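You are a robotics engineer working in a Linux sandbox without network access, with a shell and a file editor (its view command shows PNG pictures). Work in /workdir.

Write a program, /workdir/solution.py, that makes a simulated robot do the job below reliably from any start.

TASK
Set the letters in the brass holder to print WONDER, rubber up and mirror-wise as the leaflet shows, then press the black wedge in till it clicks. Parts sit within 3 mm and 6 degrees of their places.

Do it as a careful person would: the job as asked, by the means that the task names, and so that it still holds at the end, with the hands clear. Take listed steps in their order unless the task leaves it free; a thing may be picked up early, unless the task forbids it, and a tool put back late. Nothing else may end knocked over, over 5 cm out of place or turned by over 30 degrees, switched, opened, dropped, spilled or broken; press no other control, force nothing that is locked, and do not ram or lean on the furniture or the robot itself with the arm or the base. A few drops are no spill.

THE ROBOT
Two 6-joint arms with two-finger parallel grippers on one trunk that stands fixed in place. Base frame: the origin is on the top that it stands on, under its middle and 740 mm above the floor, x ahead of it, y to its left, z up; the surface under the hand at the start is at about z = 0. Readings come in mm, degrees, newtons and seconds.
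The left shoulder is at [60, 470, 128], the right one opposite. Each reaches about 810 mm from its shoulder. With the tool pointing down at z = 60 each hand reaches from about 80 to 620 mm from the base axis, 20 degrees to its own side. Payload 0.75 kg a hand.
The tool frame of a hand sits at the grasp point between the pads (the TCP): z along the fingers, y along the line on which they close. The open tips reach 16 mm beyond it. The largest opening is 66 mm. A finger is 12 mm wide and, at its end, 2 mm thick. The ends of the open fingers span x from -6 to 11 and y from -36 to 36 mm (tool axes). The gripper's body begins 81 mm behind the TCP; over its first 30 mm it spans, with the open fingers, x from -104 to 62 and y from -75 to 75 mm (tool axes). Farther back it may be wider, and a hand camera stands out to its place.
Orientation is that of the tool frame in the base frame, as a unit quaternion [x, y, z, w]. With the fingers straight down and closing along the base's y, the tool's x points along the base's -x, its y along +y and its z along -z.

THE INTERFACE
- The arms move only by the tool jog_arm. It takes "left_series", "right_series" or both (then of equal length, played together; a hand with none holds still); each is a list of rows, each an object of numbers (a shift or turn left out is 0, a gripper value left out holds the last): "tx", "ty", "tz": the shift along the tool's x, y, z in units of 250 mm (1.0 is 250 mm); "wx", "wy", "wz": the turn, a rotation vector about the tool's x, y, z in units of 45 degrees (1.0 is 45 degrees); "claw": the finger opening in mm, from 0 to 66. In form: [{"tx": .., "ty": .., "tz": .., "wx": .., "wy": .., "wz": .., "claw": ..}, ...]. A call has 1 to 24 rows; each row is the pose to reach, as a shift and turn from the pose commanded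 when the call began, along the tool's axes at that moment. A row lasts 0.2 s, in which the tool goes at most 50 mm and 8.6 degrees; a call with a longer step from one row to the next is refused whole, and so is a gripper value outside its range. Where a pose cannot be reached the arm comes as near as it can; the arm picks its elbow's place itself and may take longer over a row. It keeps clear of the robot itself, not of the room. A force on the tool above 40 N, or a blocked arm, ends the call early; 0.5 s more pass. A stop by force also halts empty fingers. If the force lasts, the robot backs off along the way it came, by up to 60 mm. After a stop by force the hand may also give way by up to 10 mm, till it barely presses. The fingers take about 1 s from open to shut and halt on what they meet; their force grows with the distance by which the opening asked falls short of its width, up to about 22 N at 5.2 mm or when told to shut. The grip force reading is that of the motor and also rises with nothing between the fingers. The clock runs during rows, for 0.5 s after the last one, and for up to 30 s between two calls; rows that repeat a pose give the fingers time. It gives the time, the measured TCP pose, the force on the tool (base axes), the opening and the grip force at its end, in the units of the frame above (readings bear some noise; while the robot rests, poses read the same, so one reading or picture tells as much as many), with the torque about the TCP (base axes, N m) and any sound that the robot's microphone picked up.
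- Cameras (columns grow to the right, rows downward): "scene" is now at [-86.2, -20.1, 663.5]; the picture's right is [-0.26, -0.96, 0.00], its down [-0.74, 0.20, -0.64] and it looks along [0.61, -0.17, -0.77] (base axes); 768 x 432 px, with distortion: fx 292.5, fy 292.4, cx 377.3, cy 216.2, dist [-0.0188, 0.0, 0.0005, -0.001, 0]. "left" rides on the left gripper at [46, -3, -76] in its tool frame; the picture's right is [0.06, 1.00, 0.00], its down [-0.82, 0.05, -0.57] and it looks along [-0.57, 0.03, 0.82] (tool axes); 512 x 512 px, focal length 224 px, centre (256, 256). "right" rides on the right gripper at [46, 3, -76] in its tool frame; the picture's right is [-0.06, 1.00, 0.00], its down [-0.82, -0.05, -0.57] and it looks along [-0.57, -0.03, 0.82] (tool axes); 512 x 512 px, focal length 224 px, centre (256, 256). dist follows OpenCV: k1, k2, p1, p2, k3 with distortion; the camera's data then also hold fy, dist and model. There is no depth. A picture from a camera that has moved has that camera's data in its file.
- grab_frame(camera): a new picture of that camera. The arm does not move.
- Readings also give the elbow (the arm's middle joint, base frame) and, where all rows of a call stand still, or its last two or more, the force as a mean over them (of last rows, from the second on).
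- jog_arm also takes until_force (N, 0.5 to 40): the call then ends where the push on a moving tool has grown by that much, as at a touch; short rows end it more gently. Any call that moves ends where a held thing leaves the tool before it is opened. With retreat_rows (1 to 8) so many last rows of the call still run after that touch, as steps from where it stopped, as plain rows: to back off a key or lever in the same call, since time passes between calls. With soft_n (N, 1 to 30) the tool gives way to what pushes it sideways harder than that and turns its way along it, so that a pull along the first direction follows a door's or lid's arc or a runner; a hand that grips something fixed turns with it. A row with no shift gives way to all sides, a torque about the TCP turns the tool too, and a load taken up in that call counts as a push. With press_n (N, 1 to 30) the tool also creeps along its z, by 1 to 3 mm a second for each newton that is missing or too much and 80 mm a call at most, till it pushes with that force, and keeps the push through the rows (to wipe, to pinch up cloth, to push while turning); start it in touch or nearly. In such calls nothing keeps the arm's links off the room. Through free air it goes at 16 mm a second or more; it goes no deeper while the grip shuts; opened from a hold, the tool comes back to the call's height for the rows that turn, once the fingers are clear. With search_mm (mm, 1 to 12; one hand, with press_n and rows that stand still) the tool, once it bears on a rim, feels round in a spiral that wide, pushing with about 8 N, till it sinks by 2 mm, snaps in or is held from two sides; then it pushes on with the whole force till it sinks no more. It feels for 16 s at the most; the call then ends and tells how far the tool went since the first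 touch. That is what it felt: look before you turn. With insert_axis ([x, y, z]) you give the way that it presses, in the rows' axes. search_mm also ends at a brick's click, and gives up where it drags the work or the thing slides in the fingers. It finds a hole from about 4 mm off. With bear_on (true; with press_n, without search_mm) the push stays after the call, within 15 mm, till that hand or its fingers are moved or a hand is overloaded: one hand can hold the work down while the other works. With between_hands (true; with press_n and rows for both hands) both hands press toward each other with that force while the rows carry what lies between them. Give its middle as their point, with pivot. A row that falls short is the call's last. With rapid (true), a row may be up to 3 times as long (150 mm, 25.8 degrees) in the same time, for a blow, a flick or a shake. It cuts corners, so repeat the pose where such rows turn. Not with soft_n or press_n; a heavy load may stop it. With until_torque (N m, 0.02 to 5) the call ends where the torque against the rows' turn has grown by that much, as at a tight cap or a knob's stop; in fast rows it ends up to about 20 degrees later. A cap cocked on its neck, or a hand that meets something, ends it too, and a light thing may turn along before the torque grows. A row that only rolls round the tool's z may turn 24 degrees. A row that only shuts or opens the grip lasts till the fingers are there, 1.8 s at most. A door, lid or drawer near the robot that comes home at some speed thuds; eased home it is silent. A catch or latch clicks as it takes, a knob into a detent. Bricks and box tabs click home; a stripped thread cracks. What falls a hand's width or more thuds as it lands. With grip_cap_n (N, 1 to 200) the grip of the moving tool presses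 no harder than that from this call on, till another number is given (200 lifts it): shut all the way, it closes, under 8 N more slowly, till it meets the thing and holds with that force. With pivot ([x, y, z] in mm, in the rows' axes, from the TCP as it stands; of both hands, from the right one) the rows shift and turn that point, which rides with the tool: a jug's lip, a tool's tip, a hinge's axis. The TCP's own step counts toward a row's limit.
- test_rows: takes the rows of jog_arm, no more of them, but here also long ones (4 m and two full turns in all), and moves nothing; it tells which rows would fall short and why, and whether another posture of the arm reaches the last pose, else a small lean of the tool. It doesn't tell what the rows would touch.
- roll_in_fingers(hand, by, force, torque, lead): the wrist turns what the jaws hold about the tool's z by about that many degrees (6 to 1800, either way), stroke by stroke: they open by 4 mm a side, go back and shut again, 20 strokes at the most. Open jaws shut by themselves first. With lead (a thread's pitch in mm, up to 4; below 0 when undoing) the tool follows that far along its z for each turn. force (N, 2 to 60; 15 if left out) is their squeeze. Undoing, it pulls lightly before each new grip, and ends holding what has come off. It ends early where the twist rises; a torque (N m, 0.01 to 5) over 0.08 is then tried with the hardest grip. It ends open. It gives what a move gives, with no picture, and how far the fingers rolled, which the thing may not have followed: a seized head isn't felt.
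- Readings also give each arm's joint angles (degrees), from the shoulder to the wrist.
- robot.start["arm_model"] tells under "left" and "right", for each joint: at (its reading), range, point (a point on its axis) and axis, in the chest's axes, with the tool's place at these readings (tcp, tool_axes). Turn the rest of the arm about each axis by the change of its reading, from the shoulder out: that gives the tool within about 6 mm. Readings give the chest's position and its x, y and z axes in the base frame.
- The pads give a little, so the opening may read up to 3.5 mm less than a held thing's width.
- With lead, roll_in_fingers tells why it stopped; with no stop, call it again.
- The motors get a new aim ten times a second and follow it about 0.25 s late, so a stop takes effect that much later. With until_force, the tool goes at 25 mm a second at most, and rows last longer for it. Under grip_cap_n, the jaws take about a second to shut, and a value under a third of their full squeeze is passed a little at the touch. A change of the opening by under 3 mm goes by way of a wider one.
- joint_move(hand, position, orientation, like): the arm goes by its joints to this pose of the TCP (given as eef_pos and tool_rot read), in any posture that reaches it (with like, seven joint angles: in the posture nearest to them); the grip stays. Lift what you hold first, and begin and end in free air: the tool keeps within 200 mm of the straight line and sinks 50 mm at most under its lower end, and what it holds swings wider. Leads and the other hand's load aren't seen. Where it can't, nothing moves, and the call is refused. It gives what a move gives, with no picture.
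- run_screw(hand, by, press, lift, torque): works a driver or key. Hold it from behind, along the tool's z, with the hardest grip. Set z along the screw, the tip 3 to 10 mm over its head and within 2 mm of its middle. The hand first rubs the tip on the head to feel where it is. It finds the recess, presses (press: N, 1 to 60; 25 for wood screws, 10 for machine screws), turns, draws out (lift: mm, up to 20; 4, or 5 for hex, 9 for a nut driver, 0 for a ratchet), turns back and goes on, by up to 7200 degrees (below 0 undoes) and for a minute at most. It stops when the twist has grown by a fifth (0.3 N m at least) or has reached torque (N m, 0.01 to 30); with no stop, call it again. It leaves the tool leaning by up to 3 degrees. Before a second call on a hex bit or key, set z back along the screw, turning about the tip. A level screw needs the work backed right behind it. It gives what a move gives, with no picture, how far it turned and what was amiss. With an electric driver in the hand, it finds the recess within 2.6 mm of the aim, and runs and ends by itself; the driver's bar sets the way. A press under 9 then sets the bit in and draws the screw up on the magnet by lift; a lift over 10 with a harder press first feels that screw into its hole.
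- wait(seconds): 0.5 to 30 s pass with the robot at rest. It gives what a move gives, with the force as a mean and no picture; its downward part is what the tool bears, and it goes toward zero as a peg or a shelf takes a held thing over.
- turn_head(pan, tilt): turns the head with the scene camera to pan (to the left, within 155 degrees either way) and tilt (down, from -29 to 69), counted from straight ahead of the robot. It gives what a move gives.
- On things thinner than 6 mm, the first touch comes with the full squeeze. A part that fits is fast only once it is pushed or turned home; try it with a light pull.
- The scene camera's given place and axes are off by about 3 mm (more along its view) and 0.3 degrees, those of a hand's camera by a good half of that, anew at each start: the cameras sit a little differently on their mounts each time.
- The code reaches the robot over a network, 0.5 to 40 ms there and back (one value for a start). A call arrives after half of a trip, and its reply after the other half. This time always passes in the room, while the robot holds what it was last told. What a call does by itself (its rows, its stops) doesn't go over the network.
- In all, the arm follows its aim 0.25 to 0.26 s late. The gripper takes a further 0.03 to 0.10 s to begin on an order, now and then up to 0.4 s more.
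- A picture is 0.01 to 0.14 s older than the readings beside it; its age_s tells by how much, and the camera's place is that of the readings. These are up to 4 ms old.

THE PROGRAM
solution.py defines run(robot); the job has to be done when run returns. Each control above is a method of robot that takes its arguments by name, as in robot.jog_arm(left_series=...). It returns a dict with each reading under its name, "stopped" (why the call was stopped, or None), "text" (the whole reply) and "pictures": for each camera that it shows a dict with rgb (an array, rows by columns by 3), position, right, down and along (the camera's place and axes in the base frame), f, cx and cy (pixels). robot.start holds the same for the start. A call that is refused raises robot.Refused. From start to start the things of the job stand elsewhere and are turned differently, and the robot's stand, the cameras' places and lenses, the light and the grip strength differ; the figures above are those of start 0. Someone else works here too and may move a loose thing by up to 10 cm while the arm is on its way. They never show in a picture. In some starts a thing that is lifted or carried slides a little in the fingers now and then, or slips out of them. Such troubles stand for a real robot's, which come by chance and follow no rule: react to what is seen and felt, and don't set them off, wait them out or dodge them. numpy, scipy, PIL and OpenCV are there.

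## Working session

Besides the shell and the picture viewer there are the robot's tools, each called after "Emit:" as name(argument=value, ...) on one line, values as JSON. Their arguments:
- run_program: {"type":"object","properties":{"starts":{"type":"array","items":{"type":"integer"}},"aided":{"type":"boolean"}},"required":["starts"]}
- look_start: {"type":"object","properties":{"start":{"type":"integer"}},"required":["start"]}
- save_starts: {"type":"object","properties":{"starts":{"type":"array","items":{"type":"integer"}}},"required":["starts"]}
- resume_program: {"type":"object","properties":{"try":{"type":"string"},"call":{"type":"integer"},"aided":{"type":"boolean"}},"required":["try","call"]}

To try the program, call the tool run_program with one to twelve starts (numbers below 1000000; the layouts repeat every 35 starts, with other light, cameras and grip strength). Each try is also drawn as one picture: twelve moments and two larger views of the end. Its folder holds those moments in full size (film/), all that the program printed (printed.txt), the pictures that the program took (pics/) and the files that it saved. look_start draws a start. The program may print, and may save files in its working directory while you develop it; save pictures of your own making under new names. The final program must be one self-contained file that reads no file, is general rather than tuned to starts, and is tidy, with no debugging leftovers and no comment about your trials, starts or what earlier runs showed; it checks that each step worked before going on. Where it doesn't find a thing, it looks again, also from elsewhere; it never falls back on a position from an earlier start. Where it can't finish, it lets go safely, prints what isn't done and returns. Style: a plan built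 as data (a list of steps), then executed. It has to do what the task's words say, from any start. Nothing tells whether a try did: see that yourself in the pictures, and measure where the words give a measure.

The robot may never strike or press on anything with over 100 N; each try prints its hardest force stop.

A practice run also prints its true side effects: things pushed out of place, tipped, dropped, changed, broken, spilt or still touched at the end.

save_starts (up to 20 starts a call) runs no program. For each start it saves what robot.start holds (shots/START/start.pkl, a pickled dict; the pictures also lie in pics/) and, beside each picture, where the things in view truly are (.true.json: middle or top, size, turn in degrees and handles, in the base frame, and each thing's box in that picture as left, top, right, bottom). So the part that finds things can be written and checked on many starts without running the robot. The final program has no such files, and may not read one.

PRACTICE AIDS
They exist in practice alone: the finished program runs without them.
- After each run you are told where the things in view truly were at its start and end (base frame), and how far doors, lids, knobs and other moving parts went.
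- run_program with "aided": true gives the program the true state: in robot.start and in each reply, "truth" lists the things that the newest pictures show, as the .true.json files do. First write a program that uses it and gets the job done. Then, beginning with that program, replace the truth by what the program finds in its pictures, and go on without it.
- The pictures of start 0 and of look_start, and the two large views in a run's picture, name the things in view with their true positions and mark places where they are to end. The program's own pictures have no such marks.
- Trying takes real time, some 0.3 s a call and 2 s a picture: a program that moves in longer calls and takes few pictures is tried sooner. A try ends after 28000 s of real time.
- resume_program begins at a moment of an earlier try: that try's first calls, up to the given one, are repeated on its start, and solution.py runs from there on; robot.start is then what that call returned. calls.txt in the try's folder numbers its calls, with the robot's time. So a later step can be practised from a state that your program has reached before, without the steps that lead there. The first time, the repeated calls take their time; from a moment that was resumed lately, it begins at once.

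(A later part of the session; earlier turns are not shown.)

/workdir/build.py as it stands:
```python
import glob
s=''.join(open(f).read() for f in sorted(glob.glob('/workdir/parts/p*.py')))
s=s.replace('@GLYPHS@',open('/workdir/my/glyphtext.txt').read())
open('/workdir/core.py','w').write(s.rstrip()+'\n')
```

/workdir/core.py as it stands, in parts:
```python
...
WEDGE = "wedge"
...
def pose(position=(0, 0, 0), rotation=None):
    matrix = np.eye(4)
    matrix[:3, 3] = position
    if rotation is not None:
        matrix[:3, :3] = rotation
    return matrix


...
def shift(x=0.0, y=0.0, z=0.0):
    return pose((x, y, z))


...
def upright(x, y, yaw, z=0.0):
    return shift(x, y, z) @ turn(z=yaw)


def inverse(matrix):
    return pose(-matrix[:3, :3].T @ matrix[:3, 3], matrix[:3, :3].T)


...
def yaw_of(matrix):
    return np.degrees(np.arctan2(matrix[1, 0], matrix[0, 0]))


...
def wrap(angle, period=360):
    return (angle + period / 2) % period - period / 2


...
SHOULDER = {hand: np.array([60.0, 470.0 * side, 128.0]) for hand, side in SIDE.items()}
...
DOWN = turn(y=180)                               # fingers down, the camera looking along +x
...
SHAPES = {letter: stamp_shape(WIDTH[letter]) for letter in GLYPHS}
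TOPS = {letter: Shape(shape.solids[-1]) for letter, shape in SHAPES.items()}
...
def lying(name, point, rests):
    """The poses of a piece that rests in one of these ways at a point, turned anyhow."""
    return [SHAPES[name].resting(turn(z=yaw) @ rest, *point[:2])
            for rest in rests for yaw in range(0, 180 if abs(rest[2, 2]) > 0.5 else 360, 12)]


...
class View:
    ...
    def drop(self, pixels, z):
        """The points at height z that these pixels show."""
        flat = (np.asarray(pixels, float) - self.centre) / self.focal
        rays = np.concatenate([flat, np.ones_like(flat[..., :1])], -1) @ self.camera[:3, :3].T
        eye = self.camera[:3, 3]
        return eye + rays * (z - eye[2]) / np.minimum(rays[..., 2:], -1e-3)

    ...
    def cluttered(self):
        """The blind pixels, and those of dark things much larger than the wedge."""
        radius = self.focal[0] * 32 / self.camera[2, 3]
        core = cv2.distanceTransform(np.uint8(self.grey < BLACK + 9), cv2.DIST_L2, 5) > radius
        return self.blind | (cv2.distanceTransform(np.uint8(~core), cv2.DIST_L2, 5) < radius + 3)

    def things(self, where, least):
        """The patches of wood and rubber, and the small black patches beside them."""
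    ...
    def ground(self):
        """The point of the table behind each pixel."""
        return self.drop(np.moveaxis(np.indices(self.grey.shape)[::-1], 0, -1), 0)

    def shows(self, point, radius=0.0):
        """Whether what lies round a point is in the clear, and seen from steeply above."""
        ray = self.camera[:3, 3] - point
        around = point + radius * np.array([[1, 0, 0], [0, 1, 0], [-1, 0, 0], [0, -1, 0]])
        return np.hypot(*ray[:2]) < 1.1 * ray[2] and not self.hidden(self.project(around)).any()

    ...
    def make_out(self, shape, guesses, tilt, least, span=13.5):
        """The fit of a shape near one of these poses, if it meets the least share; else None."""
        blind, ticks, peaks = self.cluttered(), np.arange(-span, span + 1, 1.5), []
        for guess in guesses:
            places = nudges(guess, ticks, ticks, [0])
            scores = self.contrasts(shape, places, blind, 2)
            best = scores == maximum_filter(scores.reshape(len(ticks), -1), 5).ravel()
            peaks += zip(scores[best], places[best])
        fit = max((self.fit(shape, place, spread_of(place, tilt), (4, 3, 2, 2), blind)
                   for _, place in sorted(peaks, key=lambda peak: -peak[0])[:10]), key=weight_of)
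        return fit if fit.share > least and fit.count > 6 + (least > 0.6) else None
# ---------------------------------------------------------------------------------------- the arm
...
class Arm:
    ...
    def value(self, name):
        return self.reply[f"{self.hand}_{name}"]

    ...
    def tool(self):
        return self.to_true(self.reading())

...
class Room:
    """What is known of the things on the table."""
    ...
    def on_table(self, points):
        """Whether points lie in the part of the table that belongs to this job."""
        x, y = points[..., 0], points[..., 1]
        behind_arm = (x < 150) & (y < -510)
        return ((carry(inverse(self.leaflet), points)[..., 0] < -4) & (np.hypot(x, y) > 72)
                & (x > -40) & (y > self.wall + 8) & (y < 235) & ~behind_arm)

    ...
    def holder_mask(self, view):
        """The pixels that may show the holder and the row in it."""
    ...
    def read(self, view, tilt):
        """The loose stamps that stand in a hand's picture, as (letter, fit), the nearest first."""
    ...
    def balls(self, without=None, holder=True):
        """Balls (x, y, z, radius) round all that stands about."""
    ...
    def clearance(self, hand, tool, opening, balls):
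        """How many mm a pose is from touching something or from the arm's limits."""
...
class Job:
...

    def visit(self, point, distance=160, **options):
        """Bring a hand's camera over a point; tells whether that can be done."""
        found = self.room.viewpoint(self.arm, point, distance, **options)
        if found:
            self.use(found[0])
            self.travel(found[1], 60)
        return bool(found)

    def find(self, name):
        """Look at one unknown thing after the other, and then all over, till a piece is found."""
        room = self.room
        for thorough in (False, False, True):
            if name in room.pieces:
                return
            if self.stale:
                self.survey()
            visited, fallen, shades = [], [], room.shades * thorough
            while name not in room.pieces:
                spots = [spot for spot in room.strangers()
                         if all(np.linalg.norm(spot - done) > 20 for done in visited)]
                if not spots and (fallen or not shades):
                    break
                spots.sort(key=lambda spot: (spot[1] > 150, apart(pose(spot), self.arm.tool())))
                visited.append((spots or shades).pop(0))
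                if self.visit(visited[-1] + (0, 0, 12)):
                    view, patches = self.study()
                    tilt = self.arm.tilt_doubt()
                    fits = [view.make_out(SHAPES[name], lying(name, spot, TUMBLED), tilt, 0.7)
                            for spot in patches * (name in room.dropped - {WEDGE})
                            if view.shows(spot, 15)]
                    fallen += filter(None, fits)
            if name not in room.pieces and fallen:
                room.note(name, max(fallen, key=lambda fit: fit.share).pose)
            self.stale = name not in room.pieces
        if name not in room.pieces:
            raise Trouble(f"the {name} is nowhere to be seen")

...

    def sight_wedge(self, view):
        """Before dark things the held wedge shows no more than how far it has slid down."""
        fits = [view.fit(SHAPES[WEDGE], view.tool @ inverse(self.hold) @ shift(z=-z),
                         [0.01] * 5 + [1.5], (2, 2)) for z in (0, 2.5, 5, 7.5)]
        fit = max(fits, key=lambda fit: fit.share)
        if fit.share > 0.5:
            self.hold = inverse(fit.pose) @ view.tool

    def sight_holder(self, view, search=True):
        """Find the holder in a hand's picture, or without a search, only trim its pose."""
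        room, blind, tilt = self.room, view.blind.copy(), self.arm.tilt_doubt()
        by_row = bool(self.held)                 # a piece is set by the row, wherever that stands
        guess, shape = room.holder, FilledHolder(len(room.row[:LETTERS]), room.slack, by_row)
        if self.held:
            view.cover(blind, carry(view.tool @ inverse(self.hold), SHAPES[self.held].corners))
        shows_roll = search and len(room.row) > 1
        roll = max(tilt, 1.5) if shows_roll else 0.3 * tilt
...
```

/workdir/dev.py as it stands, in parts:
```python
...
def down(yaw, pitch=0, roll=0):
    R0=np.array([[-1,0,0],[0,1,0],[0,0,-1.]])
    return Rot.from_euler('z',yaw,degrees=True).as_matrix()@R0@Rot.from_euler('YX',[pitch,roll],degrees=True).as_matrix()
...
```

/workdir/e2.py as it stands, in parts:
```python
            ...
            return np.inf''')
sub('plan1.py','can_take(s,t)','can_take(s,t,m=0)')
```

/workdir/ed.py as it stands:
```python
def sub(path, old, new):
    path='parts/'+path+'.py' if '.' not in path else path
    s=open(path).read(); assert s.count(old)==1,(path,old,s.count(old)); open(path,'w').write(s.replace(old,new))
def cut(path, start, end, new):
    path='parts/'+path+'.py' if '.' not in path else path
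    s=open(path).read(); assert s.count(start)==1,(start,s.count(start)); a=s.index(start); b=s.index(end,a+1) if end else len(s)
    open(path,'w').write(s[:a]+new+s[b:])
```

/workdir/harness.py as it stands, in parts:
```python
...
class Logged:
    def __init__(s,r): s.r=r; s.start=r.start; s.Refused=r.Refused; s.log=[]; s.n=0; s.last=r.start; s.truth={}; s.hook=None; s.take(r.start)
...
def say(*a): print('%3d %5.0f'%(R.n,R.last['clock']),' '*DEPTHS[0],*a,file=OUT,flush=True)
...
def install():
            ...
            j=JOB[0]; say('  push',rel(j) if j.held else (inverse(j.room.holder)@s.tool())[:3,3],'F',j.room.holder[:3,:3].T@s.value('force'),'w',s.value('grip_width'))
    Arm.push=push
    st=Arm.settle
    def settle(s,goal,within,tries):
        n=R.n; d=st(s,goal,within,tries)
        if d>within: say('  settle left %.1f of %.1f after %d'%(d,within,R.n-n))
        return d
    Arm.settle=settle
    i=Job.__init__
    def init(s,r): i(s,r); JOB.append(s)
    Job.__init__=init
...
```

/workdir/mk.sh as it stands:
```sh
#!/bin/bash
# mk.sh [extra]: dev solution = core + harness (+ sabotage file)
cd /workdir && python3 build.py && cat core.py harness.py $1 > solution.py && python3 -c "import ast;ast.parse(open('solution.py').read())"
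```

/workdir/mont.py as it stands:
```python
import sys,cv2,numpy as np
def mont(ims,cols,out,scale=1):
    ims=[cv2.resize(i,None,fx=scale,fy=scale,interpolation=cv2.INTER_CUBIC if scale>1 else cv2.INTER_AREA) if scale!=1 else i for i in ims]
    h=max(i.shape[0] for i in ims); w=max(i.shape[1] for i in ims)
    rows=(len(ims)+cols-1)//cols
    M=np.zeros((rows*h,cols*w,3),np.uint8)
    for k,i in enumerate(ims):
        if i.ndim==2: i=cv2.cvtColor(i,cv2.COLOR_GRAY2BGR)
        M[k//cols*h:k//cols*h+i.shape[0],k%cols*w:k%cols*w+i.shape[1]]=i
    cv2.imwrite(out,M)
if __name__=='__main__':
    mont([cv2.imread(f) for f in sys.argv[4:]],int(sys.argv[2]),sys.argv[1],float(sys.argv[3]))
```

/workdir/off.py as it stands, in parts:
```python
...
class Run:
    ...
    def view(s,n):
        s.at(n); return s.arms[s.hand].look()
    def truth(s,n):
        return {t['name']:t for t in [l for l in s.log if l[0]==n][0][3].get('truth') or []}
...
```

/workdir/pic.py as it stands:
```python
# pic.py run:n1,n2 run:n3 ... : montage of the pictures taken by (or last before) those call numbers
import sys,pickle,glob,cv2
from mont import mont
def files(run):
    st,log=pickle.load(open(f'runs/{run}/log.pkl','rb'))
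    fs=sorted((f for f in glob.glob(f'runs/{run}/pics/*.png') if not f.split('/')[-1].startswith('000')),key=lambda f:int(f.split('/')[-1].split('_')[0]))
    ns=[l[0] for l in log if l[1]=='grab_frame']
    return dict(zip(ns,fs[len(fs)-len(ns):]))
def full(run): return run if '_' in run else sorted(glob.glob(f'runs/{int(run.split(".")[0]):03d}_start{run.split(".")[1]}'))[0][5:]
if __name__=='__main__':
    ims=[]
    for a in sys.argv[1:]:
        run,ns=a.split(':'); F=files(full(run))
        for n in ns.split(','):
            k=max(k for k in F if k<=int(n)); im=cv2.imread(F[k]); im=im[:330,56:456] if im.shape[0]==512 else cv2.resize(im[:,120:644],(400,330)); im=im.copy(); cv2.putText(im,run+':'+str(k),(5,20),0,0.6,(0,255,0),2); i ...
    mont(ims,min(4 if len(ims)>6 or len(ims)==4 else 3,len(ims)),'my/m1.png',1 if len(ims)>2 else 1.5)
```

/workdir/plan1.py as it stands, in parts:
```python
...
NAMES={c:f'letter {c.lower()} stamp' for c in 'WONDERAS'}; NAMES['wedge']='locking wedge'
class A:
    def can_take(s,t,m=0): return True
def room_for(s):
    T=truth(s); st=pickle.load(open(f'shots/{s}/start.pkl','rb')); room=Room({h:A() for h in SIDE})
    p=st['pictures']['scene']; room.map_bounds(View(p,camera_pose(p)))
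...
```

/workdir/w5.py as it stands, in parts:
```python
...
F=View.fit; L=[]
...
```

```bash
cd /workdir && python3 - <<'E'
from ed import *
cut('p5','    def sight_wedge(self, view):','    def sight_holder(','''    def sight_wedge(self, view):
        """Before dark things the held wedge shows little more than how far it has slid down."""
        fits = []
        for play, z in itertools.product((0.01, 1.5), (0, 2.5, 5, 7.5)):
            guess = view.tool @ inverse(self.hold) @ shift(z=-z)
            fit = view.fit(SHAPES[WEDGE], guess, (0.01, play, 0.01, play, 0.01, 1.5), (2, 2))
            fits.append((fit.share - play / 8 - z / 50, fit))
        score, fit = max(fits, key=lambda pair: pair[0])
        if score > 0.5:
            self.hold = inverse(fit.pose) @ view.tool

''')
h=open('harness.py').read()
h=h.replace("    i=Job.__init__","""    ro=Room.route
    def route(s,hand,goal,opening):
        t=ro(s,hand,goal,opening); b=s.balls(); c=[s.clearance(hand,x,opening,b) for x in t[:-1]]
        if min(c)<min(0,c[0],c[-1])-2: say('  TIGHT route %.0f ends %.0f %.0f'%(min(c),c[0],c[-1]))
        return t
    Room.route=route
    i=Job.__init__""")
open('harness.py','w').write(h)
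p=open('plan1.py').read()
p=p.replace("class A:\n","class A:\n    def __init__(s,h): s.h=h\n    def tool(s): return upright(395,SHOULDER[s.h][1],0,230)@DOWN\n").replace("h:A()","h:A(h)")
open('plan1.py','w').write(p)
E
./mk.sh; (timeout 570 python3 plan1.py $(seq 0 17) > my/pa.txt 2>&1 & timeout 570 python3 plan1.py $(seq 18 34) > my/pb.txt 2>&1; wait); cat my/pa.txt my/pb.txt; python3 pic.py 26.66:194,213,219,225,229,272
```

```text
0 R r24(0.0,0)|E r12(0.0,0)|D r-0(0.0,0)|N r-0(0.0,0)|O r-0(0.0,0)|W r-0(0.0,0)|w r-0(1.4,0) 0s
1 R r-0(0.0,0)|E l-0> r-0(0.0,0)|D r-0(0.0,0)|N r-0(0.0,0)|O r-0(0.0,0)|W r-0(0.0,0)|w r12(1.2,0) 0s
2 R r-0(0.0,0)|E r-0(0.0,0)|D r-0(0.0,0)|N r-0(0.0,0)|O r-0(0.0,0)|W r-0(0.0,0)|w r12(1.2,0) 0s
3 R r-0(0.0,0)|E r-0(0.0,0)|D r-0(0.0,0)|N r-0(0.0,0)|O r-0(0.0,0)|W r-0(0.0,0)|w r12(1.9,0) 0s
4 R r-0(0.0,0)|E r-0(0.0,0)|D r-0(0.0,0)|N r-0(0.0,0)|O r-0(0.0,0)|W r-0(0.0,0)|w r12(1.2,0) 0s
5 R r-0> l-0(0.5,0)|E l-0(0.5,0)|D r24(1.4,0)|N r-0> l-0(0.5,0)|O r12(1.9,0)|W r-12(0.3,0)|w r12(1.2,0) 2s
6 R r-24(0.0,0)|E r-0(0.0,0)|D r-0(0.0,0)|N r-0(0.0,0)|O r-0(0.0,0)|W r-0(0.0,0)|w r12(1.2,0) 1s
7 R r-0(3.4,0)|E r-0(4.5,0)|D r-0> l-0(0.5,0)|N l-0(0.5,0)|O l-24(0.5,0)|W l-0(0.5,0)|w r-0> l12(1.7,0) 3s
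8 R r-0(0.7,0)|E r-0(0.7,0)|D r-0(0.7,0)|N r-0(0.7,0)|O r-0(0.7,0)|W r-0(0.0,0)|w l12(1.7,0) 1s
9 R r12(0.0,0)|E r12(0.0,0)|D r12(0.0,0)|N r-0(0.1,0)|O r-0(0.0,0)|W r-0(0.0,0)|w r12(1.2,0) 1s
10 R r-12(0.0,0)|E r-12(0.0,0)|D r12(0.4,0)|N r12(1.3,0)|O r12(0.6,0)|W r34(0.0,0)|w r12(1.2,0) 1s
11 R r-0(0.0,0)|E r-0(0.0,0)|D r-0(0.0,0)|N r-0(0.0,0)|O r-0(0.0,0)|W l-0> r-0(0.0,0)|w r24(0.0,0) 1s
12 R r-0(0.0,0)|E r-0(0.0,0)|D r-0(0.0,0)|N r-0(0.0,0)|O r-0(0.0,0)|W r-12(0.8,0)|w r-0(0.0,0) 1s
13 R r-0(0.0,0)|E r-0(0.0,0)|D r-0(0.1,0)|N r-0(1.9,0)|O r12(0.0,0)|W r12(1.9,0)|w l12(1.7,0) 1s
14 R r-0(0.0,0)|E r-0(0.0,0)|D r12(0.0,0)|N r-0(0.0,0)|O r-0(0.0,0)|W r-0(0.0,0)|w r12(1.2,0) 1s
15 R r-0> l-0(0.5,0)|E l-0(0.5,0)|D r-0> l-0(0.5,0)|N l24(0.5,0)|O r-0> l-0(0.5,0)|W l-12(0.5,0)|w r-0> l12(1.7,0) 2s
16 R r-0(0.0,0)|E r-0(0.0,0)|D r-12(0.9,0)|N r24> r-0(0.0,0)|O r-0(0.0,0)|W r-0(0.0,0)|w r12(1.2,0) 1s
17 R r-24(0.0,0)|E r-0(0.0,0)|D r-0(0.0,0)|N r-0(0.0,0)|O r-0(0.0,0)|W r-0(0.0,0)|w r12(1.2,0) 0s
18 R r-0(0.0,0)|E r-0(0.0,0)|D r-0(0.0,0)|N r-0(0.0,0)|O r-0(0.0,0)|W r-0(0.0,0)|w r24(0.0,0) 0s
19 R r-0(0.0,0)|E r-0(0.0,0)|D r-0(0.0,0)|N r-0(0.0,0)|O r-0(0.0,0)|W r-12(0.0,0)|w r12(1.2,0) 0s
20 R r12(0.0,0)|E r-0(0.0,0)|D r12(0.0,0)|N r-0(0.0,0)|O r-0(0.0,0)|W r-0(0.0,0)|w r12(1.2,0) 0s
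21 R r12(0.5,0)|E r12(1.4,0)|D l-0> r24(0.0,0)|N r24(0.8,0)|O r34(0.0,0)|W r24(4.1,0)|w l12(3.5,0) 1s
22 R r-0(0.0,0)|E r-0(0.0,0)|D r-0(0.0,0)|N r-0(0.0,0)|O r-0(0.0,0)|W r-0(0.0,0)|w r-0(0.0,0) 0s
23 R r-0> l-0(0.5,0)|E l-0(0.5,0)|D l-0(0.5,0)|N r-0> l-0(0.5,0)|O r12(2.7,0)|W r-0(4.5,0)|w r24(0.0,0) 4s
24 R r-0(0.0,0)|E r-0(0.0,0)|D r-0(0.0,0)|N r-0(0.0,0)|O r-0(0.0,0)|W r-0(0.0,0)|w r12(1.2,0) 1s
25 R r-0(0.0,0)|E r-0(0.0,0)|D r-0(0.0,0)|N r-0(0.0,0)|O r-0(0.0,0)|W r12(0.0,0)|w r12(1.2,0) 1s
26 R r-0(0.0,0)|E r-0(0.0,0)|D r-0(0.0,0)|N r-0(0.0,0)|O r-0(0.0,0)|W r-0(0.0,0)|w r-0(0.0,0) 1s
27 R r-0(0.0,0)|E r-0(0.0,0)|D r-0(0.0,0)|N r-0(0.0,0)|O r-0(0.0,0)|W r-0(0.0,0)|w r-12(0.0,0) 1s
28 R r12> r-0(0.0,0)|E r-0(0.0,0)|D r-0(0.0,0)|N r-0(0.0,0)|O r-0(0.0,0)|W r-0(0.0,0)|w r12(1.2,0) 1s
29 R r24(5.1,88)|E r-36(2.5,60)|D l12(2.4,45)|N r34(1.3,15)|O r-36(0.3,2)|W r24(1.2,0)|w r24(0.0,0) 5s
30 R r-0(0.0,0)|E l-0> r-0(0.0,0)|D r-12(0.4,0)|N r-0(0.0,0)|O r-12(0.0,0)|W r-0(0.0,0)|w r12(1.2,0) 2s
31 R r-0(0.0,0)|E r-0(0.0,0)|D r-0(0.0,0)|N r-12(0.0,0)|O r-12(0.0,0)|W r12(1.0,0)|w r34(4.1,0) 1s
32 R r-0(0.0,0)|E r-12(0.0,0)|D r-0(0.0,0)|N r-0(0.0,0)|O r-0(0.0,0)|W r-0(0.0,0)|w r12(1.2,0) 0s
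33 R r-0(0.0,0)|E r-0(0.1,0)|D r-0(0.0,0)|N r-0(0.0,0)|O r-0(0.0,0)|W r-0(0.0,0)|w r12(1.2,0) 0s
34 R r-0(0.0,0)|E l12> r-0(0.0,0)|D r-0(0.0,0)|N r-0(0.0,0)|O r-0(0.0,0)|W r-0(0.0,0)|w r12(1.2,0) 0s
```

View /workdir/my/m1.png

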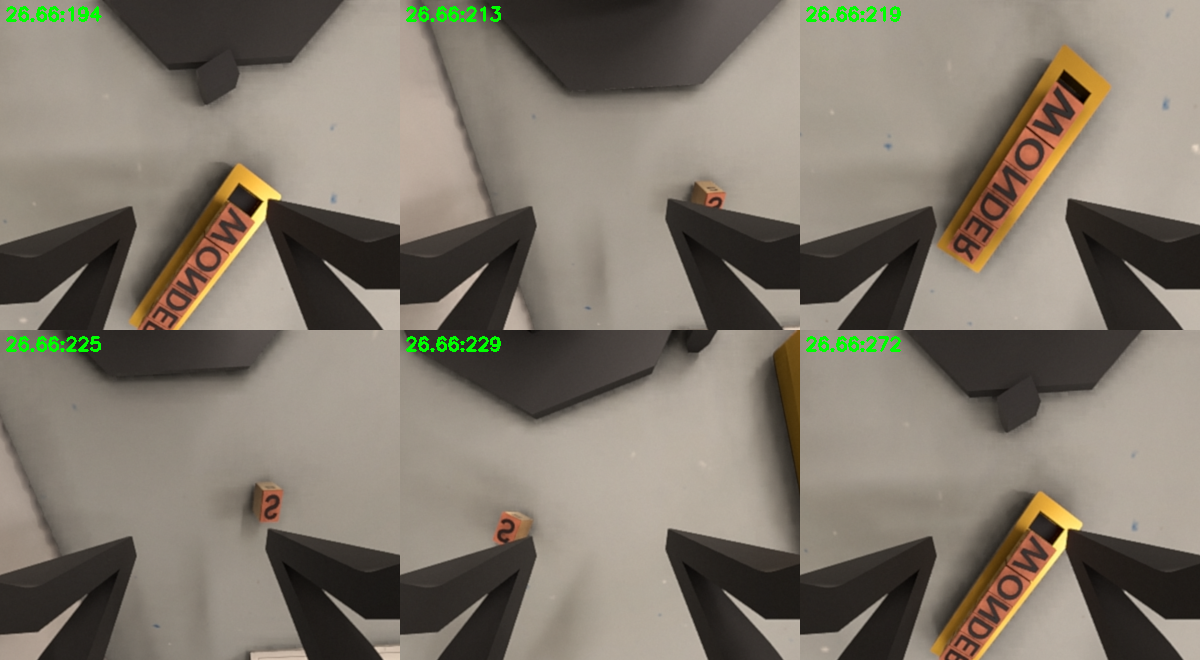

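```bash
cd /workdir && cat > w8.py <<'E'
from off import *
r=Run(sys.argv[1]); r.arms['right'].offsets[:]=eval(sys.argv[2]); ims=[]
for n in map(int,sys.argv[3:]):
    room=Room({}); room.leaflet=upright(520,-200,0); T=r.truth(n); v=r.view(n)
    if 'brass letter holder' in T: h=T['brass letter holder']; room.holder=upright(*h['centre'][:2],h['yaw'])
    warm,dark=v.things(room.on_table(v.ground())&~room.holder_mask(v)&(v.blind==0),90)
    print(n,[(len(p),v.drop(p,16).mean(0)) for p in dark],T.get('locking wedge',{}).get('centre'))
    im=np.uint8(np.clip(v.rgb[...,::-1],0,255)); im[v.cluttered()>0,2]+=60
    for p in dark:
        im[p[:,1],p[:,0],1]=200; spot=v.drop(p,16).mean(0)
        for sh in (SHAPES[WEDGE],TOPS[WEDGE]):
            f=v.make_out(sh,lying(WEDGE,spot,[np.eye(4)]),0.7,0.1); print('  ',v.shows(spot,16),f and (f.pose[:3,3],yaw_of(f.pose),f[1:]))
    ims.append(cv2.resize(im[:250,130:380],None,fx=2.4,fy=2.4))
cv2.imwrite('my/m2.png',np.hstack(ims))
E
python3 w8.py 26.66 "[-0.1,0.6,0.6,-3.2,0.4,-1.4]" 194 272
```

```text
194 [(325, array([  62.8, -343.3,   16. ]))] [70.0, -354.0, 14.0]
   True (array([  57.1, -351.2,    0.3]), np.float64(114.61948322327518), (np.float64(0.875), np.int64(7), np.int64(7)))
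   True None
272 [(326, array([  63.6, -343. ,   16. ]))] [70.0, -354.0, 14.0]
   True (array([  57.6, -351. ,    0.2]), np.float64(113.86719114438111), (np.float64(0.8888888888888888), np.int64(8), np.int64(8)))
   True (array([  58.8, -343.2,    5.3]), np.float64(114.13925831440116), (np.float64(0.6), np.int64(9), np.int64(7)))
```

View /workdir/my/m2.png

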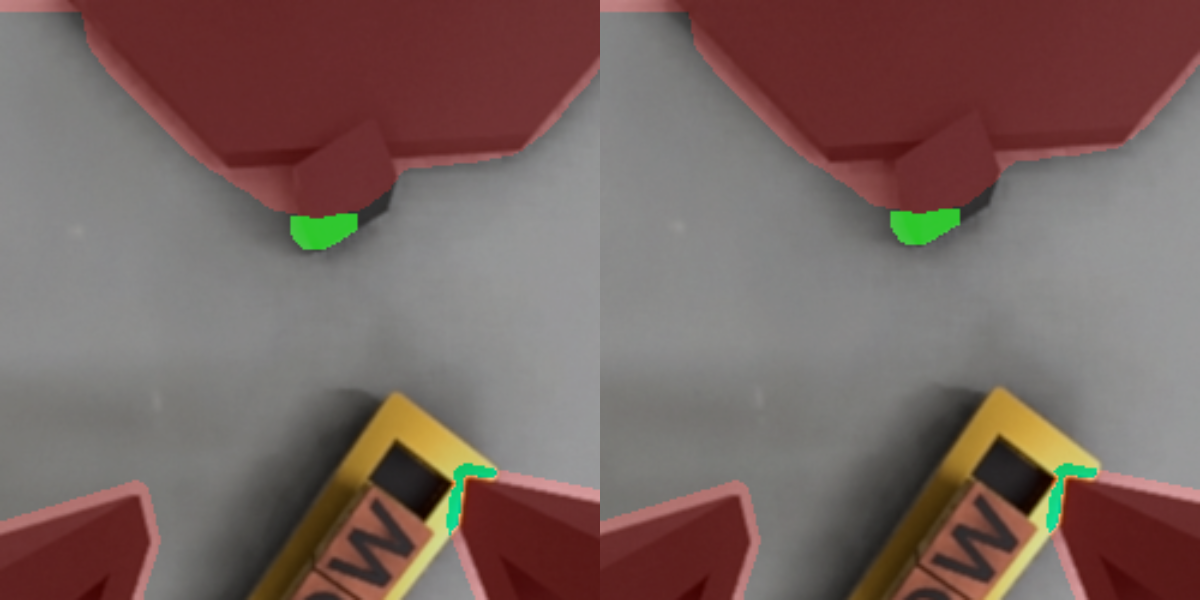

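```bash
cd /workdir && cat > w9.py <<'E'
from off import *
# all hand pictures with a dark blob: dark model vs grey model with/without the clutter mask
for run in sys.argv[1:]:
    r=Run(run); offs=[(int(l.split()[0]),np.array(l.split('off [')[1].strip(' ]').split(),float)) for l in r.lines if 'off [' in l]
    r.arms['right'].offsets[:]=offs[len(offs)//2][1]
    room=Room({}); room.leaflet=upright(520,-200,0)
    for n in r.F:
        if 'right' not in r.F[n]: continue
        T=r.truth(n); v=r.view(n); t=T.get('locking wedge')
        if 'brass letter holder' in T: h=T['brass letter holder']; room.holder=upright(*h['centre'][:2],h['yaw'])
        if r.arms[r.hand].value('grip_width')<24: continue
        warm,dark=v.things(room.on_table(v.ground())&~room.holder_mask(v)&(v.blind==0),90)
        for p in dark:
            spot=v.drop(p,16).mean(0)
            if not v.shows(spot,16): continue
            real=t and np.hypot(*(spot-t['centre'])[:2])<35
            if real and np.hypot(*(spot-SHOULDER['right'])[:2])>160: continue
            s='%s %d %s'%(run,n,'REAL' if real else 'none')
            for sh,cl in ((SHAPES[WEDGE],1),(TOPS[WEDGE],1),(TOPS[WEDGE],0)):
                if not cl: v.cluttered=lambda: v.blind
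                f=v.make_out(sh,lying(WEDGE,spot,[np.eye(4)]),0.7,0.1)
                s+=' | '+('%.2f n%2d'%f[1:3]+(' d%s a%3d'%(np.int32(f.pose[:3,3]-(*t['centre'][:2],0)),wrap(yaw_of(f.pose)-t['yaw'],180)) if real else '') if f else '-')
            del v.cluttered
            print(s,flush=True)
E
(timeout 570 python3 w9.py 24.31 26.66 26.18 26.44 > my/a.txt 2>&1 & timeout 570 python3 w9.py 25.18 26.53 26.51 > my/b.txt 2>&1; wait); cat my/a.txt my/b.txt
```

```text
24.31 8 REAL | - | - | 0.27 n10 d[-13   0  -1] a -2
24.31 12 none | 0.53 n 8 | 0.53 n 8 | 0.53 n 8
24.31 158 none | 0.34 n10 | 0.44 n19 | 0.44 n19
24.31 188 REAL | 0.88 n 7 d[-11   2   0] a -2 | 0.53 n 8 d[-10   8   0] a -1 | 0.36 n10 d[-14   5  -4] a -1
24.31 221 none | - | - | 0.44 n 7
24.31 282 REAL | 1.00 n 9 d[-12   2   0] a -2 | - | 0.35 n 9 d[-15   5  -4] a -1
24.31 345 REAL | 1.00 n 9 d[-11   0   0] a -3 | 1.00 n10 d[-12   2  -2] a -2 | 0.69 n11 d[-12   2  -1] a -2
24.31 350 REAL | 1.00 n13 d[-10   0  -2] a -2 | 0.87 n13 d[-11   0  -2] a -2 | 0.81 n21 d[-11   0  -1] a -2
26.66 194 REAL | 0.88 n 7 d[-12   2   0] a  0 | - | 0.33 n 9 d[-11  10   5] a  0
26.66 231 none | - | - | -
26.66 235 none | 0.41 n 7 | 0.62 n15 | 0.62 n15
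26.66 272 REAL | 0.89 n 8 d[-12   2   0] a -1 | 0.60 n 9 d[-11  10   5] a  0 | 0.33 n 9 d[-11  10   5] a  0
26.66 342 REAL | - | 0.90 n 9 d[-16   6   0] a -1 | 0.59 n10 d[-16   5  -1] a  0
26.66 347 REAL | 1.00 n10 d[-13   0  -3] a -1 | 0.86 n12 d[-15   3  -3] a  0 | 0.57 n13 d[-15   3  -3] a  0
26.18 7 REAL | 1.00 n14 d[ 11 -11  -3] a  1 | 0.88 n14 d[11 -9 -2] a  1 | 0.58 n15 d[11 -9 -2] a  1
26.18 74 REAL | 1.00 n14 d[ 11 -10  -1] a  1 | 0.78 n14 d[11 -9  0] a  1 | 0.56 n15 d[11 -9  0] a  1
26.18 74 none | 0.45 n 9 | 0.50 n12 | 0.50 n12
26.18 80 REAL | 0.86 n12 d[  5 -11  -1] a  1 | 0.74 n14 d[ 3 -9  0] a  2 | 0.70 n14 d[ 3 -9  0] a  2
26.18 80 none | 0.39 n 7 | 0.32 n 7 | 0.32 n 7
26.18 117 REAL | 1.00 n15 d[ 11 -10  -1] a  1 | 0.83 n15 d[11 -9  0] a  1 | 0.59 n16 d[11 -9  0] a  1
26.18 117 none | 0.41 n 9 | 0.45 n14 | 0.45 n14
26.18 130 none | - | - | -
26.18 153 REAL | 1.00 n14 d[ 11 -10  -1] a  1 | 0.78 n14 d[11 -9 -1] a  1 | 0.59 n16 d[ 11 -10  -1] a  1
26.18 179 REAL | 1.00 n14 d[ 11 -10  -2] a  1 | 0.83 n15 d[11 -9  0] a  1 | 0.62 n16 d[11 -9  0] a  1
26.18 181 none | 0.38 n 9 | 0.38 n10 | 0.38 n10
26.18 183 none | 0.33 n13 | 0.25 n15 | 0.25 n15
26.18 204 REAL | 1.00 n14 d[ 11 -10  -2] a  1 | 0.82 n14 d[ 11 -10  -1] a  1 | 0.59 n16 d[11 -9  0] a  1
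26.18 233 REAL | 1.00 n14 d[ 11 -10  -1] a  1 | 0.82 n14 d[11 -9  0] a  1 | 0.59 n16 d[11 -9  0] a  1
26.18 357 REAL | 0.54 n 7 d[  3 -10   0] a-87 | 0.88 n15 d[ -1 -11   1] a  2 | 0.85 n17 d[ -1 -11   1] a  2
26.18 481 REAL | - | 0.69 n11 d[  2 -11   0] a  0 | 0.71 n12 d[  4 -11   5] a  7
26.18 487 REAL | 0.62 n15 d[  1 -11   0] a  1 | 0.79 n19 d[  1 -11   0] a  1 | 0.76 n19 d[  1 -11   0] a  1
26.18 491 REAL | 0.62 n 8 d[ 9 -4  6] a-87 | 0.57 n 8 d[ 9 -4  6] a-87 | 0.57 n 8 d[ 9 -4  6] a-87
26.18 494 none | - | 0.24 n 8 | 0.24 n 8
26.18 527 none | - | 0.47 n 8 | 0.47 n 8
26.44 10 none | 0.32 n 8 | 0.30 n 8 | 0.30 n 8
26.44 120 none | 0.57 n13 | 0.70 n21 | 0.70 n21
26.44 199 none | 0.38 n 9 | 0.43 n13 | 0.43 n13
26.44 201 none | 0.38 n13 | 0.45 n19 | 0.45 n19
26.44 278 none | 0.39 n 7 | 0.35 n 7 | 0.35 n 7
26.44 308 none | 0.42 n13 | 0.35 n15 | 0.35 n15
26.44 313 none | 0.47 n14 | 0.33 n15 | 0.33 n15
26.44 340 none | 0.39 n 7 | 0.38 n 8 | 0.38 n 8
26.44 371 none | 0.44 n 8 | 0.38 n 8 | 0.38 n 8
25.18 2 none | - | 0.50 n10 | 0.50 n10
25.18 7 REAL | 1.00 n14 d[10 -9 -3] a  1 | 0.88 n14 d[10 -8 -2] a  1 | 0.62 n16 d[10 -8 -1] a  1
25.18 74 REAL | 1.00 n15 d[11 -8 -2] a  1 | 0.83 n15 d[11 -8  0] a  1 | 0.63 n17 d[11 -8 -1] a  1
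25.18 74 none | 0.47 n 9 | 0.45 n13 | 0.45 n13
25.18 80 REAL | 0.79 n11 d[  5 -10  -1] a  1 | 0.74 n14 d[ 4 -9  0] a  1 | 0.70 n14 d[ 4 -9  0] a  1
25.18 80 none | 0.41 n 7 | 0.33 n 7 | 0.33 n 7
25.18 117 REAL | 1.00 n15 d[11 -9 -2] a  1 | 0.83 n15 d[11 -8 -1] a  1 | 0.59 n16 d[11 -8 -1] a  1
25.18 130 none | - | - | -
25.18 156 REAL | 1.00 n14 d[10 -9 -2] a  0 | 0.83 n15 d[10 -8 -1] a  1 | 0.62 n16 d[10 -8 -1] a  1
25.18 182 REAL | 1.00 n14 d[11 -9 -2] a  1 | 0.83 n15 d[10 -8 -1] a  1 | 0.62 n16 d[10 -8 -1] a  1
25.18 184 none | 0.36 n 9 | 0.39 n11 | 0.39 n11
25.18 186 none | 0.32 n15 | 0.25 n15 | 0.25 n15
25.18 207 REAL | 1.00 n14 d[11 -9 -2] a  0 | 0.83 n15 d[11 -8 -1] a  1 | 0.62 n16 d[11 -8 -1] a  1
25.18 236 REAL | 1.00 n14 d[10 -9 -2] a  0 | 0.82 n14 d[10 -8  0] a  0 | 0.62 n16 d[10 -8  0] a  0
25.18 358 REAL | 0.62 n 8 d[  4 -10   0] a-89 | 0.82 n14 d[ -1 -11   0] a  1 | 0.84 n16 d[ -1 -11   0] a  1
25.18 358 none | - | 0.33 n 7 | 0.33 n 7
25.18 366 REAL | 0.84 n16 d[  8 -10  -1] a  1 | 0.67 n14 d[ 7 -9 -1] a  1 | 0.67 n14 d[ 7 -9 -1] a  1
25.18 366 none | - | 0.42 n 8 | 0.42 n 8
25.18 366 none | - | 0.47 n 7 | 0.47 n 7
25.18 557 REAL | 0.73 n 8 d[ -3 -11  -3] a  0 | 0.80 n12 d[ -3 -11  -3] a  1 | 0.79 n15 d[ -3 -11  -3] a  1
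25.18 690 REAL | - | 0.80 n12 d[  3 -12   5] a  5 | 0.65 n11 d[  3 -11   4] a  1
25.18 699 REAL | 0.85 n17 d[  8 -10   0] a  1 | 0.67 n14 d[ 7 -9  0] a  1 | 0.67 n14 d[ 7 -9  0] a  1
25.18 699 none | - | 0.47 n 8 | 0.47 n 8
25.18 859 none | 0.39 n 9 | 0.63 n19 | 0.63 n19
25.18 859 REAL | 0.72 n13 d[ 10 -11  -1] a  1 | 0.68 n13 d[ 10 -11   0] a  1 | 0.65 n13 d[ 10 -11   0] a  1
25.18 980 REAL | - | 0.75 n 9 d[-17 -23   1] a-86 | 0.40 n 8 d[  0 -15   8] a-36
25.18 980 REAL | 0.62 n 8 d[ 10 -20   0] a-78 | 0.78 n18 d[ -4 -10   0] a  1 | 0.78 n18 d[ -4 -10   0] a  1
25.18 980 none | 0.47 n 7 | 0.38 n 9 | 0.38 n 9
25.18 1077 REAL | 0.58 n 7 d[13 -9 -2] a-85 | 0.58 n 7 d[  7 -11   0] a  1 | 0.59 n10 d[  8 -11   2] a  0
25.18 1084 REAL | 0.75 n15 d[  9 -10  -1] a  1 | 0.59 n16 d[ 8 -7  7] a  2 | 0.59 n16 d[ 8 -7  7] a  2
25.18 1084 none | - | 0.50 n 9 | 0.50 n 9
25.18 1239 REAL | 0.85 n17 d[  8 -10  -1] a  1 | 0.67 n14 d[ 7 -9 -1] a  1 | 0.67 n14 d[ 7 -9 -1] a  1
25.18 1239 none | - | 0.56 n 9 | 0.56 n 9
25.18 1239 none | - | 0.47 n 7 | 0.47 n 7
25.18 1361 REAL | 0.78 n14 d[  6 -11   0] a  1 | 0.78 n14 d[  6 -11   0] a  1 | 0.78 n14 d[  6 -11   0] a  1
25.18 1481 REAL | - | 0.94 n15 d[ -3 -10  -1] a  1 | 0.94 n15 d[ -3 -10  -1] a  1
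25.18 1481 none | - | 0.30 n 7 | 0.30 n 7
25.18 1481 REAL | 0.56 n 9 d[  2 -10   0] a-89 | 0.94 n15 d[ -3 -10  -1] a  1 | 0.94 n15 d[ -3 -10  -1] a  1
25.18 1601 REAL | 0.58 n 7 d[13 -8 -1] a-87 | 0.58 n 7 d[  7 -11   0] a  1 | 0.39 n 7 d[12 -6  4] a  2
25.18 1606 REAL | 0.70 n19 d[ 9 -9 -1] a  1 | 0.56 n19 d[ 9 -5 10] a  1 | 0.56 n19 d[ 9 -5 10] a  1
25.18 1606 none | - | - | -
25.18 1755 none | 0.39 n 9 | 0.58 n18 | 0.58 n18
25.18 1755 REAL | 0.63 n12 d[  9 -11   0] a  1 | 0.60 n12 d[  9 -11   0] a  1 | 0.60 n12 d[  9 -11   0] a  1
25.18 1767 REAL | 0.90 n 9 d[-9 -5 -1] a  4 | 0.81 n13 d[-9 -7  0] a  4 | 0.81 n13 d[-9 -7  0] a  4
25.18 1784 REAL | 0.84 n16 d[  9 -10  -1] a  1 | 0.67 n14 d[ 7 -9 -1] a  1 | 0.67 n14 d[ 7 -9 -1] a  1
25.18 1784 none | - | 0.39 n 7 | 0.39 n 7
25.18 1937 none | - | 0.28 n11 | 0.28 n11
25.18 1937 none | - | 0.33 n13 | 0.33 n13
25.18 1937 none | - | 0.28 n10 | 0.28 n10
25.18 2084 REAL | 0.76 n13 d[  1 -11  -1] a  1 | 0.94 n16 d[  1 -11  -1] a  1 | 0.94 n16 d[  1 -11  -1] a  1
25.18 2084 none | - | 0.43 n10 | 0.43 n10
25.18 2224 REAL | 0.81 n13 d[  3 -11  -1] a  1 | 0.81 n13 d[  3 -11  -1] a  1 | 0.81 n13 d[  3 -11  -1] a  1
25.18 2229 REAL | 0.80 n20 d[  3 -10  -1] a  1 | 0.81 n21 d[  2 -10  -1] a  1 | 0.81 n21 d[  2 -10  -1] a  1
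25.18 2233 REAL | 0.54 n 7 d[24 -9  0] a  1 | 0.50 n 9 d[  5 -15   0] a  1 | 0.50 n 9 d[  5 -15   0] a  1
25.18 2269 none | - | 0.40 n 8 | 0.40 n 8
25.18 2269 none | - | 0.41 n 7 | 0.41 n 7
25.18 2269 none | - | 0.50 n 8 | 0.50 n 8
26.53 7 REAL | 1.00 n14 d[ 10 -10  -2] a  1 | 0.82 n14 d[10 -9 -2] a  1 | 0.62 n15 d[10 -9 -2] a  1
26.53 74 REAL | 1.00 n16 d[11 -9  0] a  1 | 0.78 n14 d[11 -9 -1] a  1 | 0.63 n17 d[11 -9 -1] a  2
26.53 74 none | 0.42 n 8 | 0.56 n14 | 0.56 n14
26.53 115 REAL | 1.00 n15 d[ 11 -10  -1] a  1 | 0.78 n14 d[ 11 -10  -1] a  1 | 0.60 n15 d[11 -9 -1] a  1
26.53 115 none | 0.47 n 9 | 0.48 n12 | 0.48 n12
26.53 135 none | - | 0.27 n 7 | 0.27 n 7
26.53 165 REAL | 0.89 n17 d[  8 -10   0] a  2 | 0.65 n13 d[ 6 -9  0] a  2 | 0.65 n13 d[ 6 -9  0] a  2
26.53 165 none | - | 0.47 n 7 | 0.47 n 7
26.53 168 none | 0.42 n10 | 0.44 n11 | 0.44 n11
26.53 188 REAL | 0.71 n12 d[-11  -4   0] a  1 | 0.79 n19 d[-11  -5   0] a  1 | 0.79 n19 d[-11  -5   0] a  1
26.53 343 none | - | - | -
26.53 411 REAL | 1.00 n15 d[11 -9 -1] a  1 | 0.83 n15 d[11 -9  0] a  2 | 0.59 n16 d[11 -9  0] a  2
26.53 438 REAL | 1.00 n15 d[11 -9  0] a  1 | 0.78 n14 d[11 -9  0] a  1 | 0.58 n15 d[11 -9  0] a  1
26.53 440 none | 0.38 n10 | 0.34 n10 | 0.34 n10
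26.53 442 none | 0.31 n16 | 0.31 n16 | 0.31 n16
26.53 463 REAL | 1.00 n15 d[11 -9  0] a  1 | 0.83 n15 d[11 -9  0] a  1 | 0.70 n19 d[11 -9  0] a  2
26.53 491 REAL | 1.00 n15 d[11 -9 -1] a  1 | 0.78 n14 d[11 -9  0] a  1 | 0.59 n16 d[11 -9  0] a  2
26.53 589 REAL | 0.96 n22 d[  5 -10  -1] a  2 | 0.68 n17 d[ 2 -8 -2] a  1 | 0.68 n17 d[ 2 -8 -2] a  1
26.53 589 REAL | - | 0.42 n 8 d[24 35  0] a -6 | 0.42 n 8 d[24 35  0] a -6
26.53 718 REAL | 0.62 n 8 d[ 3 -9  0] a-85 | 0.88 n15 d[ -1 -10   1] a  2 | 0.90 n18 d[ -2 -11   0] a  1
26.53 846 REAL | - | 0.59 n10 d[ 8 -8  2] a  1 | 0.59 n10 d[ 8 -8  2] a  1
26.53 851 REAL | 0.70 n14 d[  7 -10   2] a  1 | 0.79 n19 d[  7 -10   3] a  0 | 0.77 n20 d[  7 -10   3] a  1
26.53 888 none | - | 0.39 n 7 | 0.39 n 7
26.53 888 none | - | 0.50 n 9 | 0.50 n 9
26.51 7 none | 0.47 n 7 | 0.48 n13 | 0.48 n13
26.51 60 none | 0.33 n15 | 0.26 n16 | 0.26 n16
26.51 287 none | 0.41 n13 | 0.44 n20 | 0.44 n20
```

```bash
cd /workdir && python3 - <<'E'
from ed import *
sub('p2','fit.count > 6 + (least > 0.6) else None','fit.count > 6 else None')
sub('p5','''        for thorough in (False, False, True):
''','''        for thorough, distance in ((False, 160), (False, 130), (True, 160)):
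''')
sub('p5','self.visit(visited[-1] + (0, 0, 12))','self.visit(visited[-1] + (0, 0, 12), distance)')
sub('p5','def visit(self, point, distance=160, **options)','def visit(self, point, distance, **options)')
E
./mk.sh; for f in runs/0{19,20,21,22,24,25,26}_start*/res.txt; do grep -B3 -m1 "left the tool\|left the fingers" $f | grep -v "  fit" | cut -c1-110 | sed "s|^|$(echo $f | cut -c6-16) |" | tail -3; done; ls -d runs/0{19,20,21,22,24,25,26}_start* | wc -l
```

```text
019_start15 272   413   sight_piece -> [ 320.8 -188.6   -4. ] [ 0.  -0.  19.9] true [ 322. -194.    0.] [ 0.  0. 18.]
019_start15 275   416   sight_piece -> [ 320.3 -188.4   -3.2] [ 0.  -0.  19.8] true [ 322. -194.    0.] [ 0.  0. 18.]
019_start15 280   424   !! pick the O has left the fingers
019_start16 136   108   sight_piece -> [ 194.6 -367.1   -2.5] [ -0.   -0.  114.9] true [ 195. -371.    0.] [  0.   0. 116.
019_start16 141   110   sight_piece -> [ 194.8 -368.5   -3.3] [ -0.   -0.  114.5] true [ 195. -371.    0.] [  0.   0. 116.
019_start16 145   116   !! pick the D has left the fingers
022_start14 220   316  put_down wedge
022_start14 222   318     SLID [ 2.6  1.9 -8.1] [-0.4 16.4  0.2] {}
022_start14 223   320   STOP stopped in row 1 (right hand): the held thing left the tool; the commanded pose is now the me
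022_start24 131   198  pick -> O right w 21.1 direct 1 hold [ 3.8  0.  31.7] pitch -0
022_start24 131   198  insert O cost 0.0 slack 0 entry 7
022_start24 132   202   STOP stopped in row 14 (right hand): the held thing left the tool; the commanded pose is now the m
022_start31 143   201   sight_piece -> [ 360.8 -283.1   -2.3] [0.  0.  2.6] true [ 363. -288.    0.] [0. 0. 5.]
022_start31 145   203   sight_piece -> [ 361.1 -283.4   -1.6] [0.  0.  2.5] true [ 363. -288.    0.] [0. 0. 5.]
022_start31 149   210   STOP stopped in row 9 (right hand): the held thing left the tool; the commanded pose is now the me
024_start29  42    71  insert R cost 0.5 slack 0 entry 7
024_start29  45    84   HEARD thud [1.3, 0.0, -0.4] [2.0, -4.0, -0.5]
024_start29  45    84   STOP stopped in row 20 (left hand): the held thing left the tool; the commanded pose is now the me
025_start36  20    24     settle left 2.6 of 2.5 after 2
025_start36  21    24   sight_piece -> [397.3 -77.6  -1.5] [  0.    0.  -20.2] true [399. -77.   0.] [  0.   0. -17.]
025_start36  25    30   STOP stopped in row 9 (right hand): the held thing left the tool; the commanded pose is now the me
026_start51 470   503   sight_piece -> [292.7 -88.5  -3.2] [0.  0.  2.6] true [293. -93.   0.] [0. 0. 6.]
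026_start51 472   506   sight_piece -> [292.2 -88.3  -3.3] [0.  0.  2.8] true [293. -93.   0.] [0. 0. 6.]
026_start51 475   511   STOP stopped in row 9 (right hand): the held thing left the tool; the commanded pose is now the me
026_start53 149   108   sight_piece -> [ 229.7 -163.9   -4.1] [   0.     0.  -143.7] true [ 220. -161.    0.] [  -0.   -0.
026_start53 151   110   sight_piece -> [ 228.3 -163.9   -4.8] [   0.     0.  -144.1] true [ 220. -161.    0.] [  -0.   -0.
026_start53 154   115   !! pick the D has left the fingers
026_start79 1022  1076  pick -> wedge right w 21.0 direct 0 hold [-2.6  0.  32.1] pitch 0
026_start79 1022  1076  put_down wedge
026_start79 1025  1080   STOP stopped in row 6 (right hand): the held thing left the tool; the commanded pose is now the m
54grep: runs/021_start*/res.txt: No such file or directory
```

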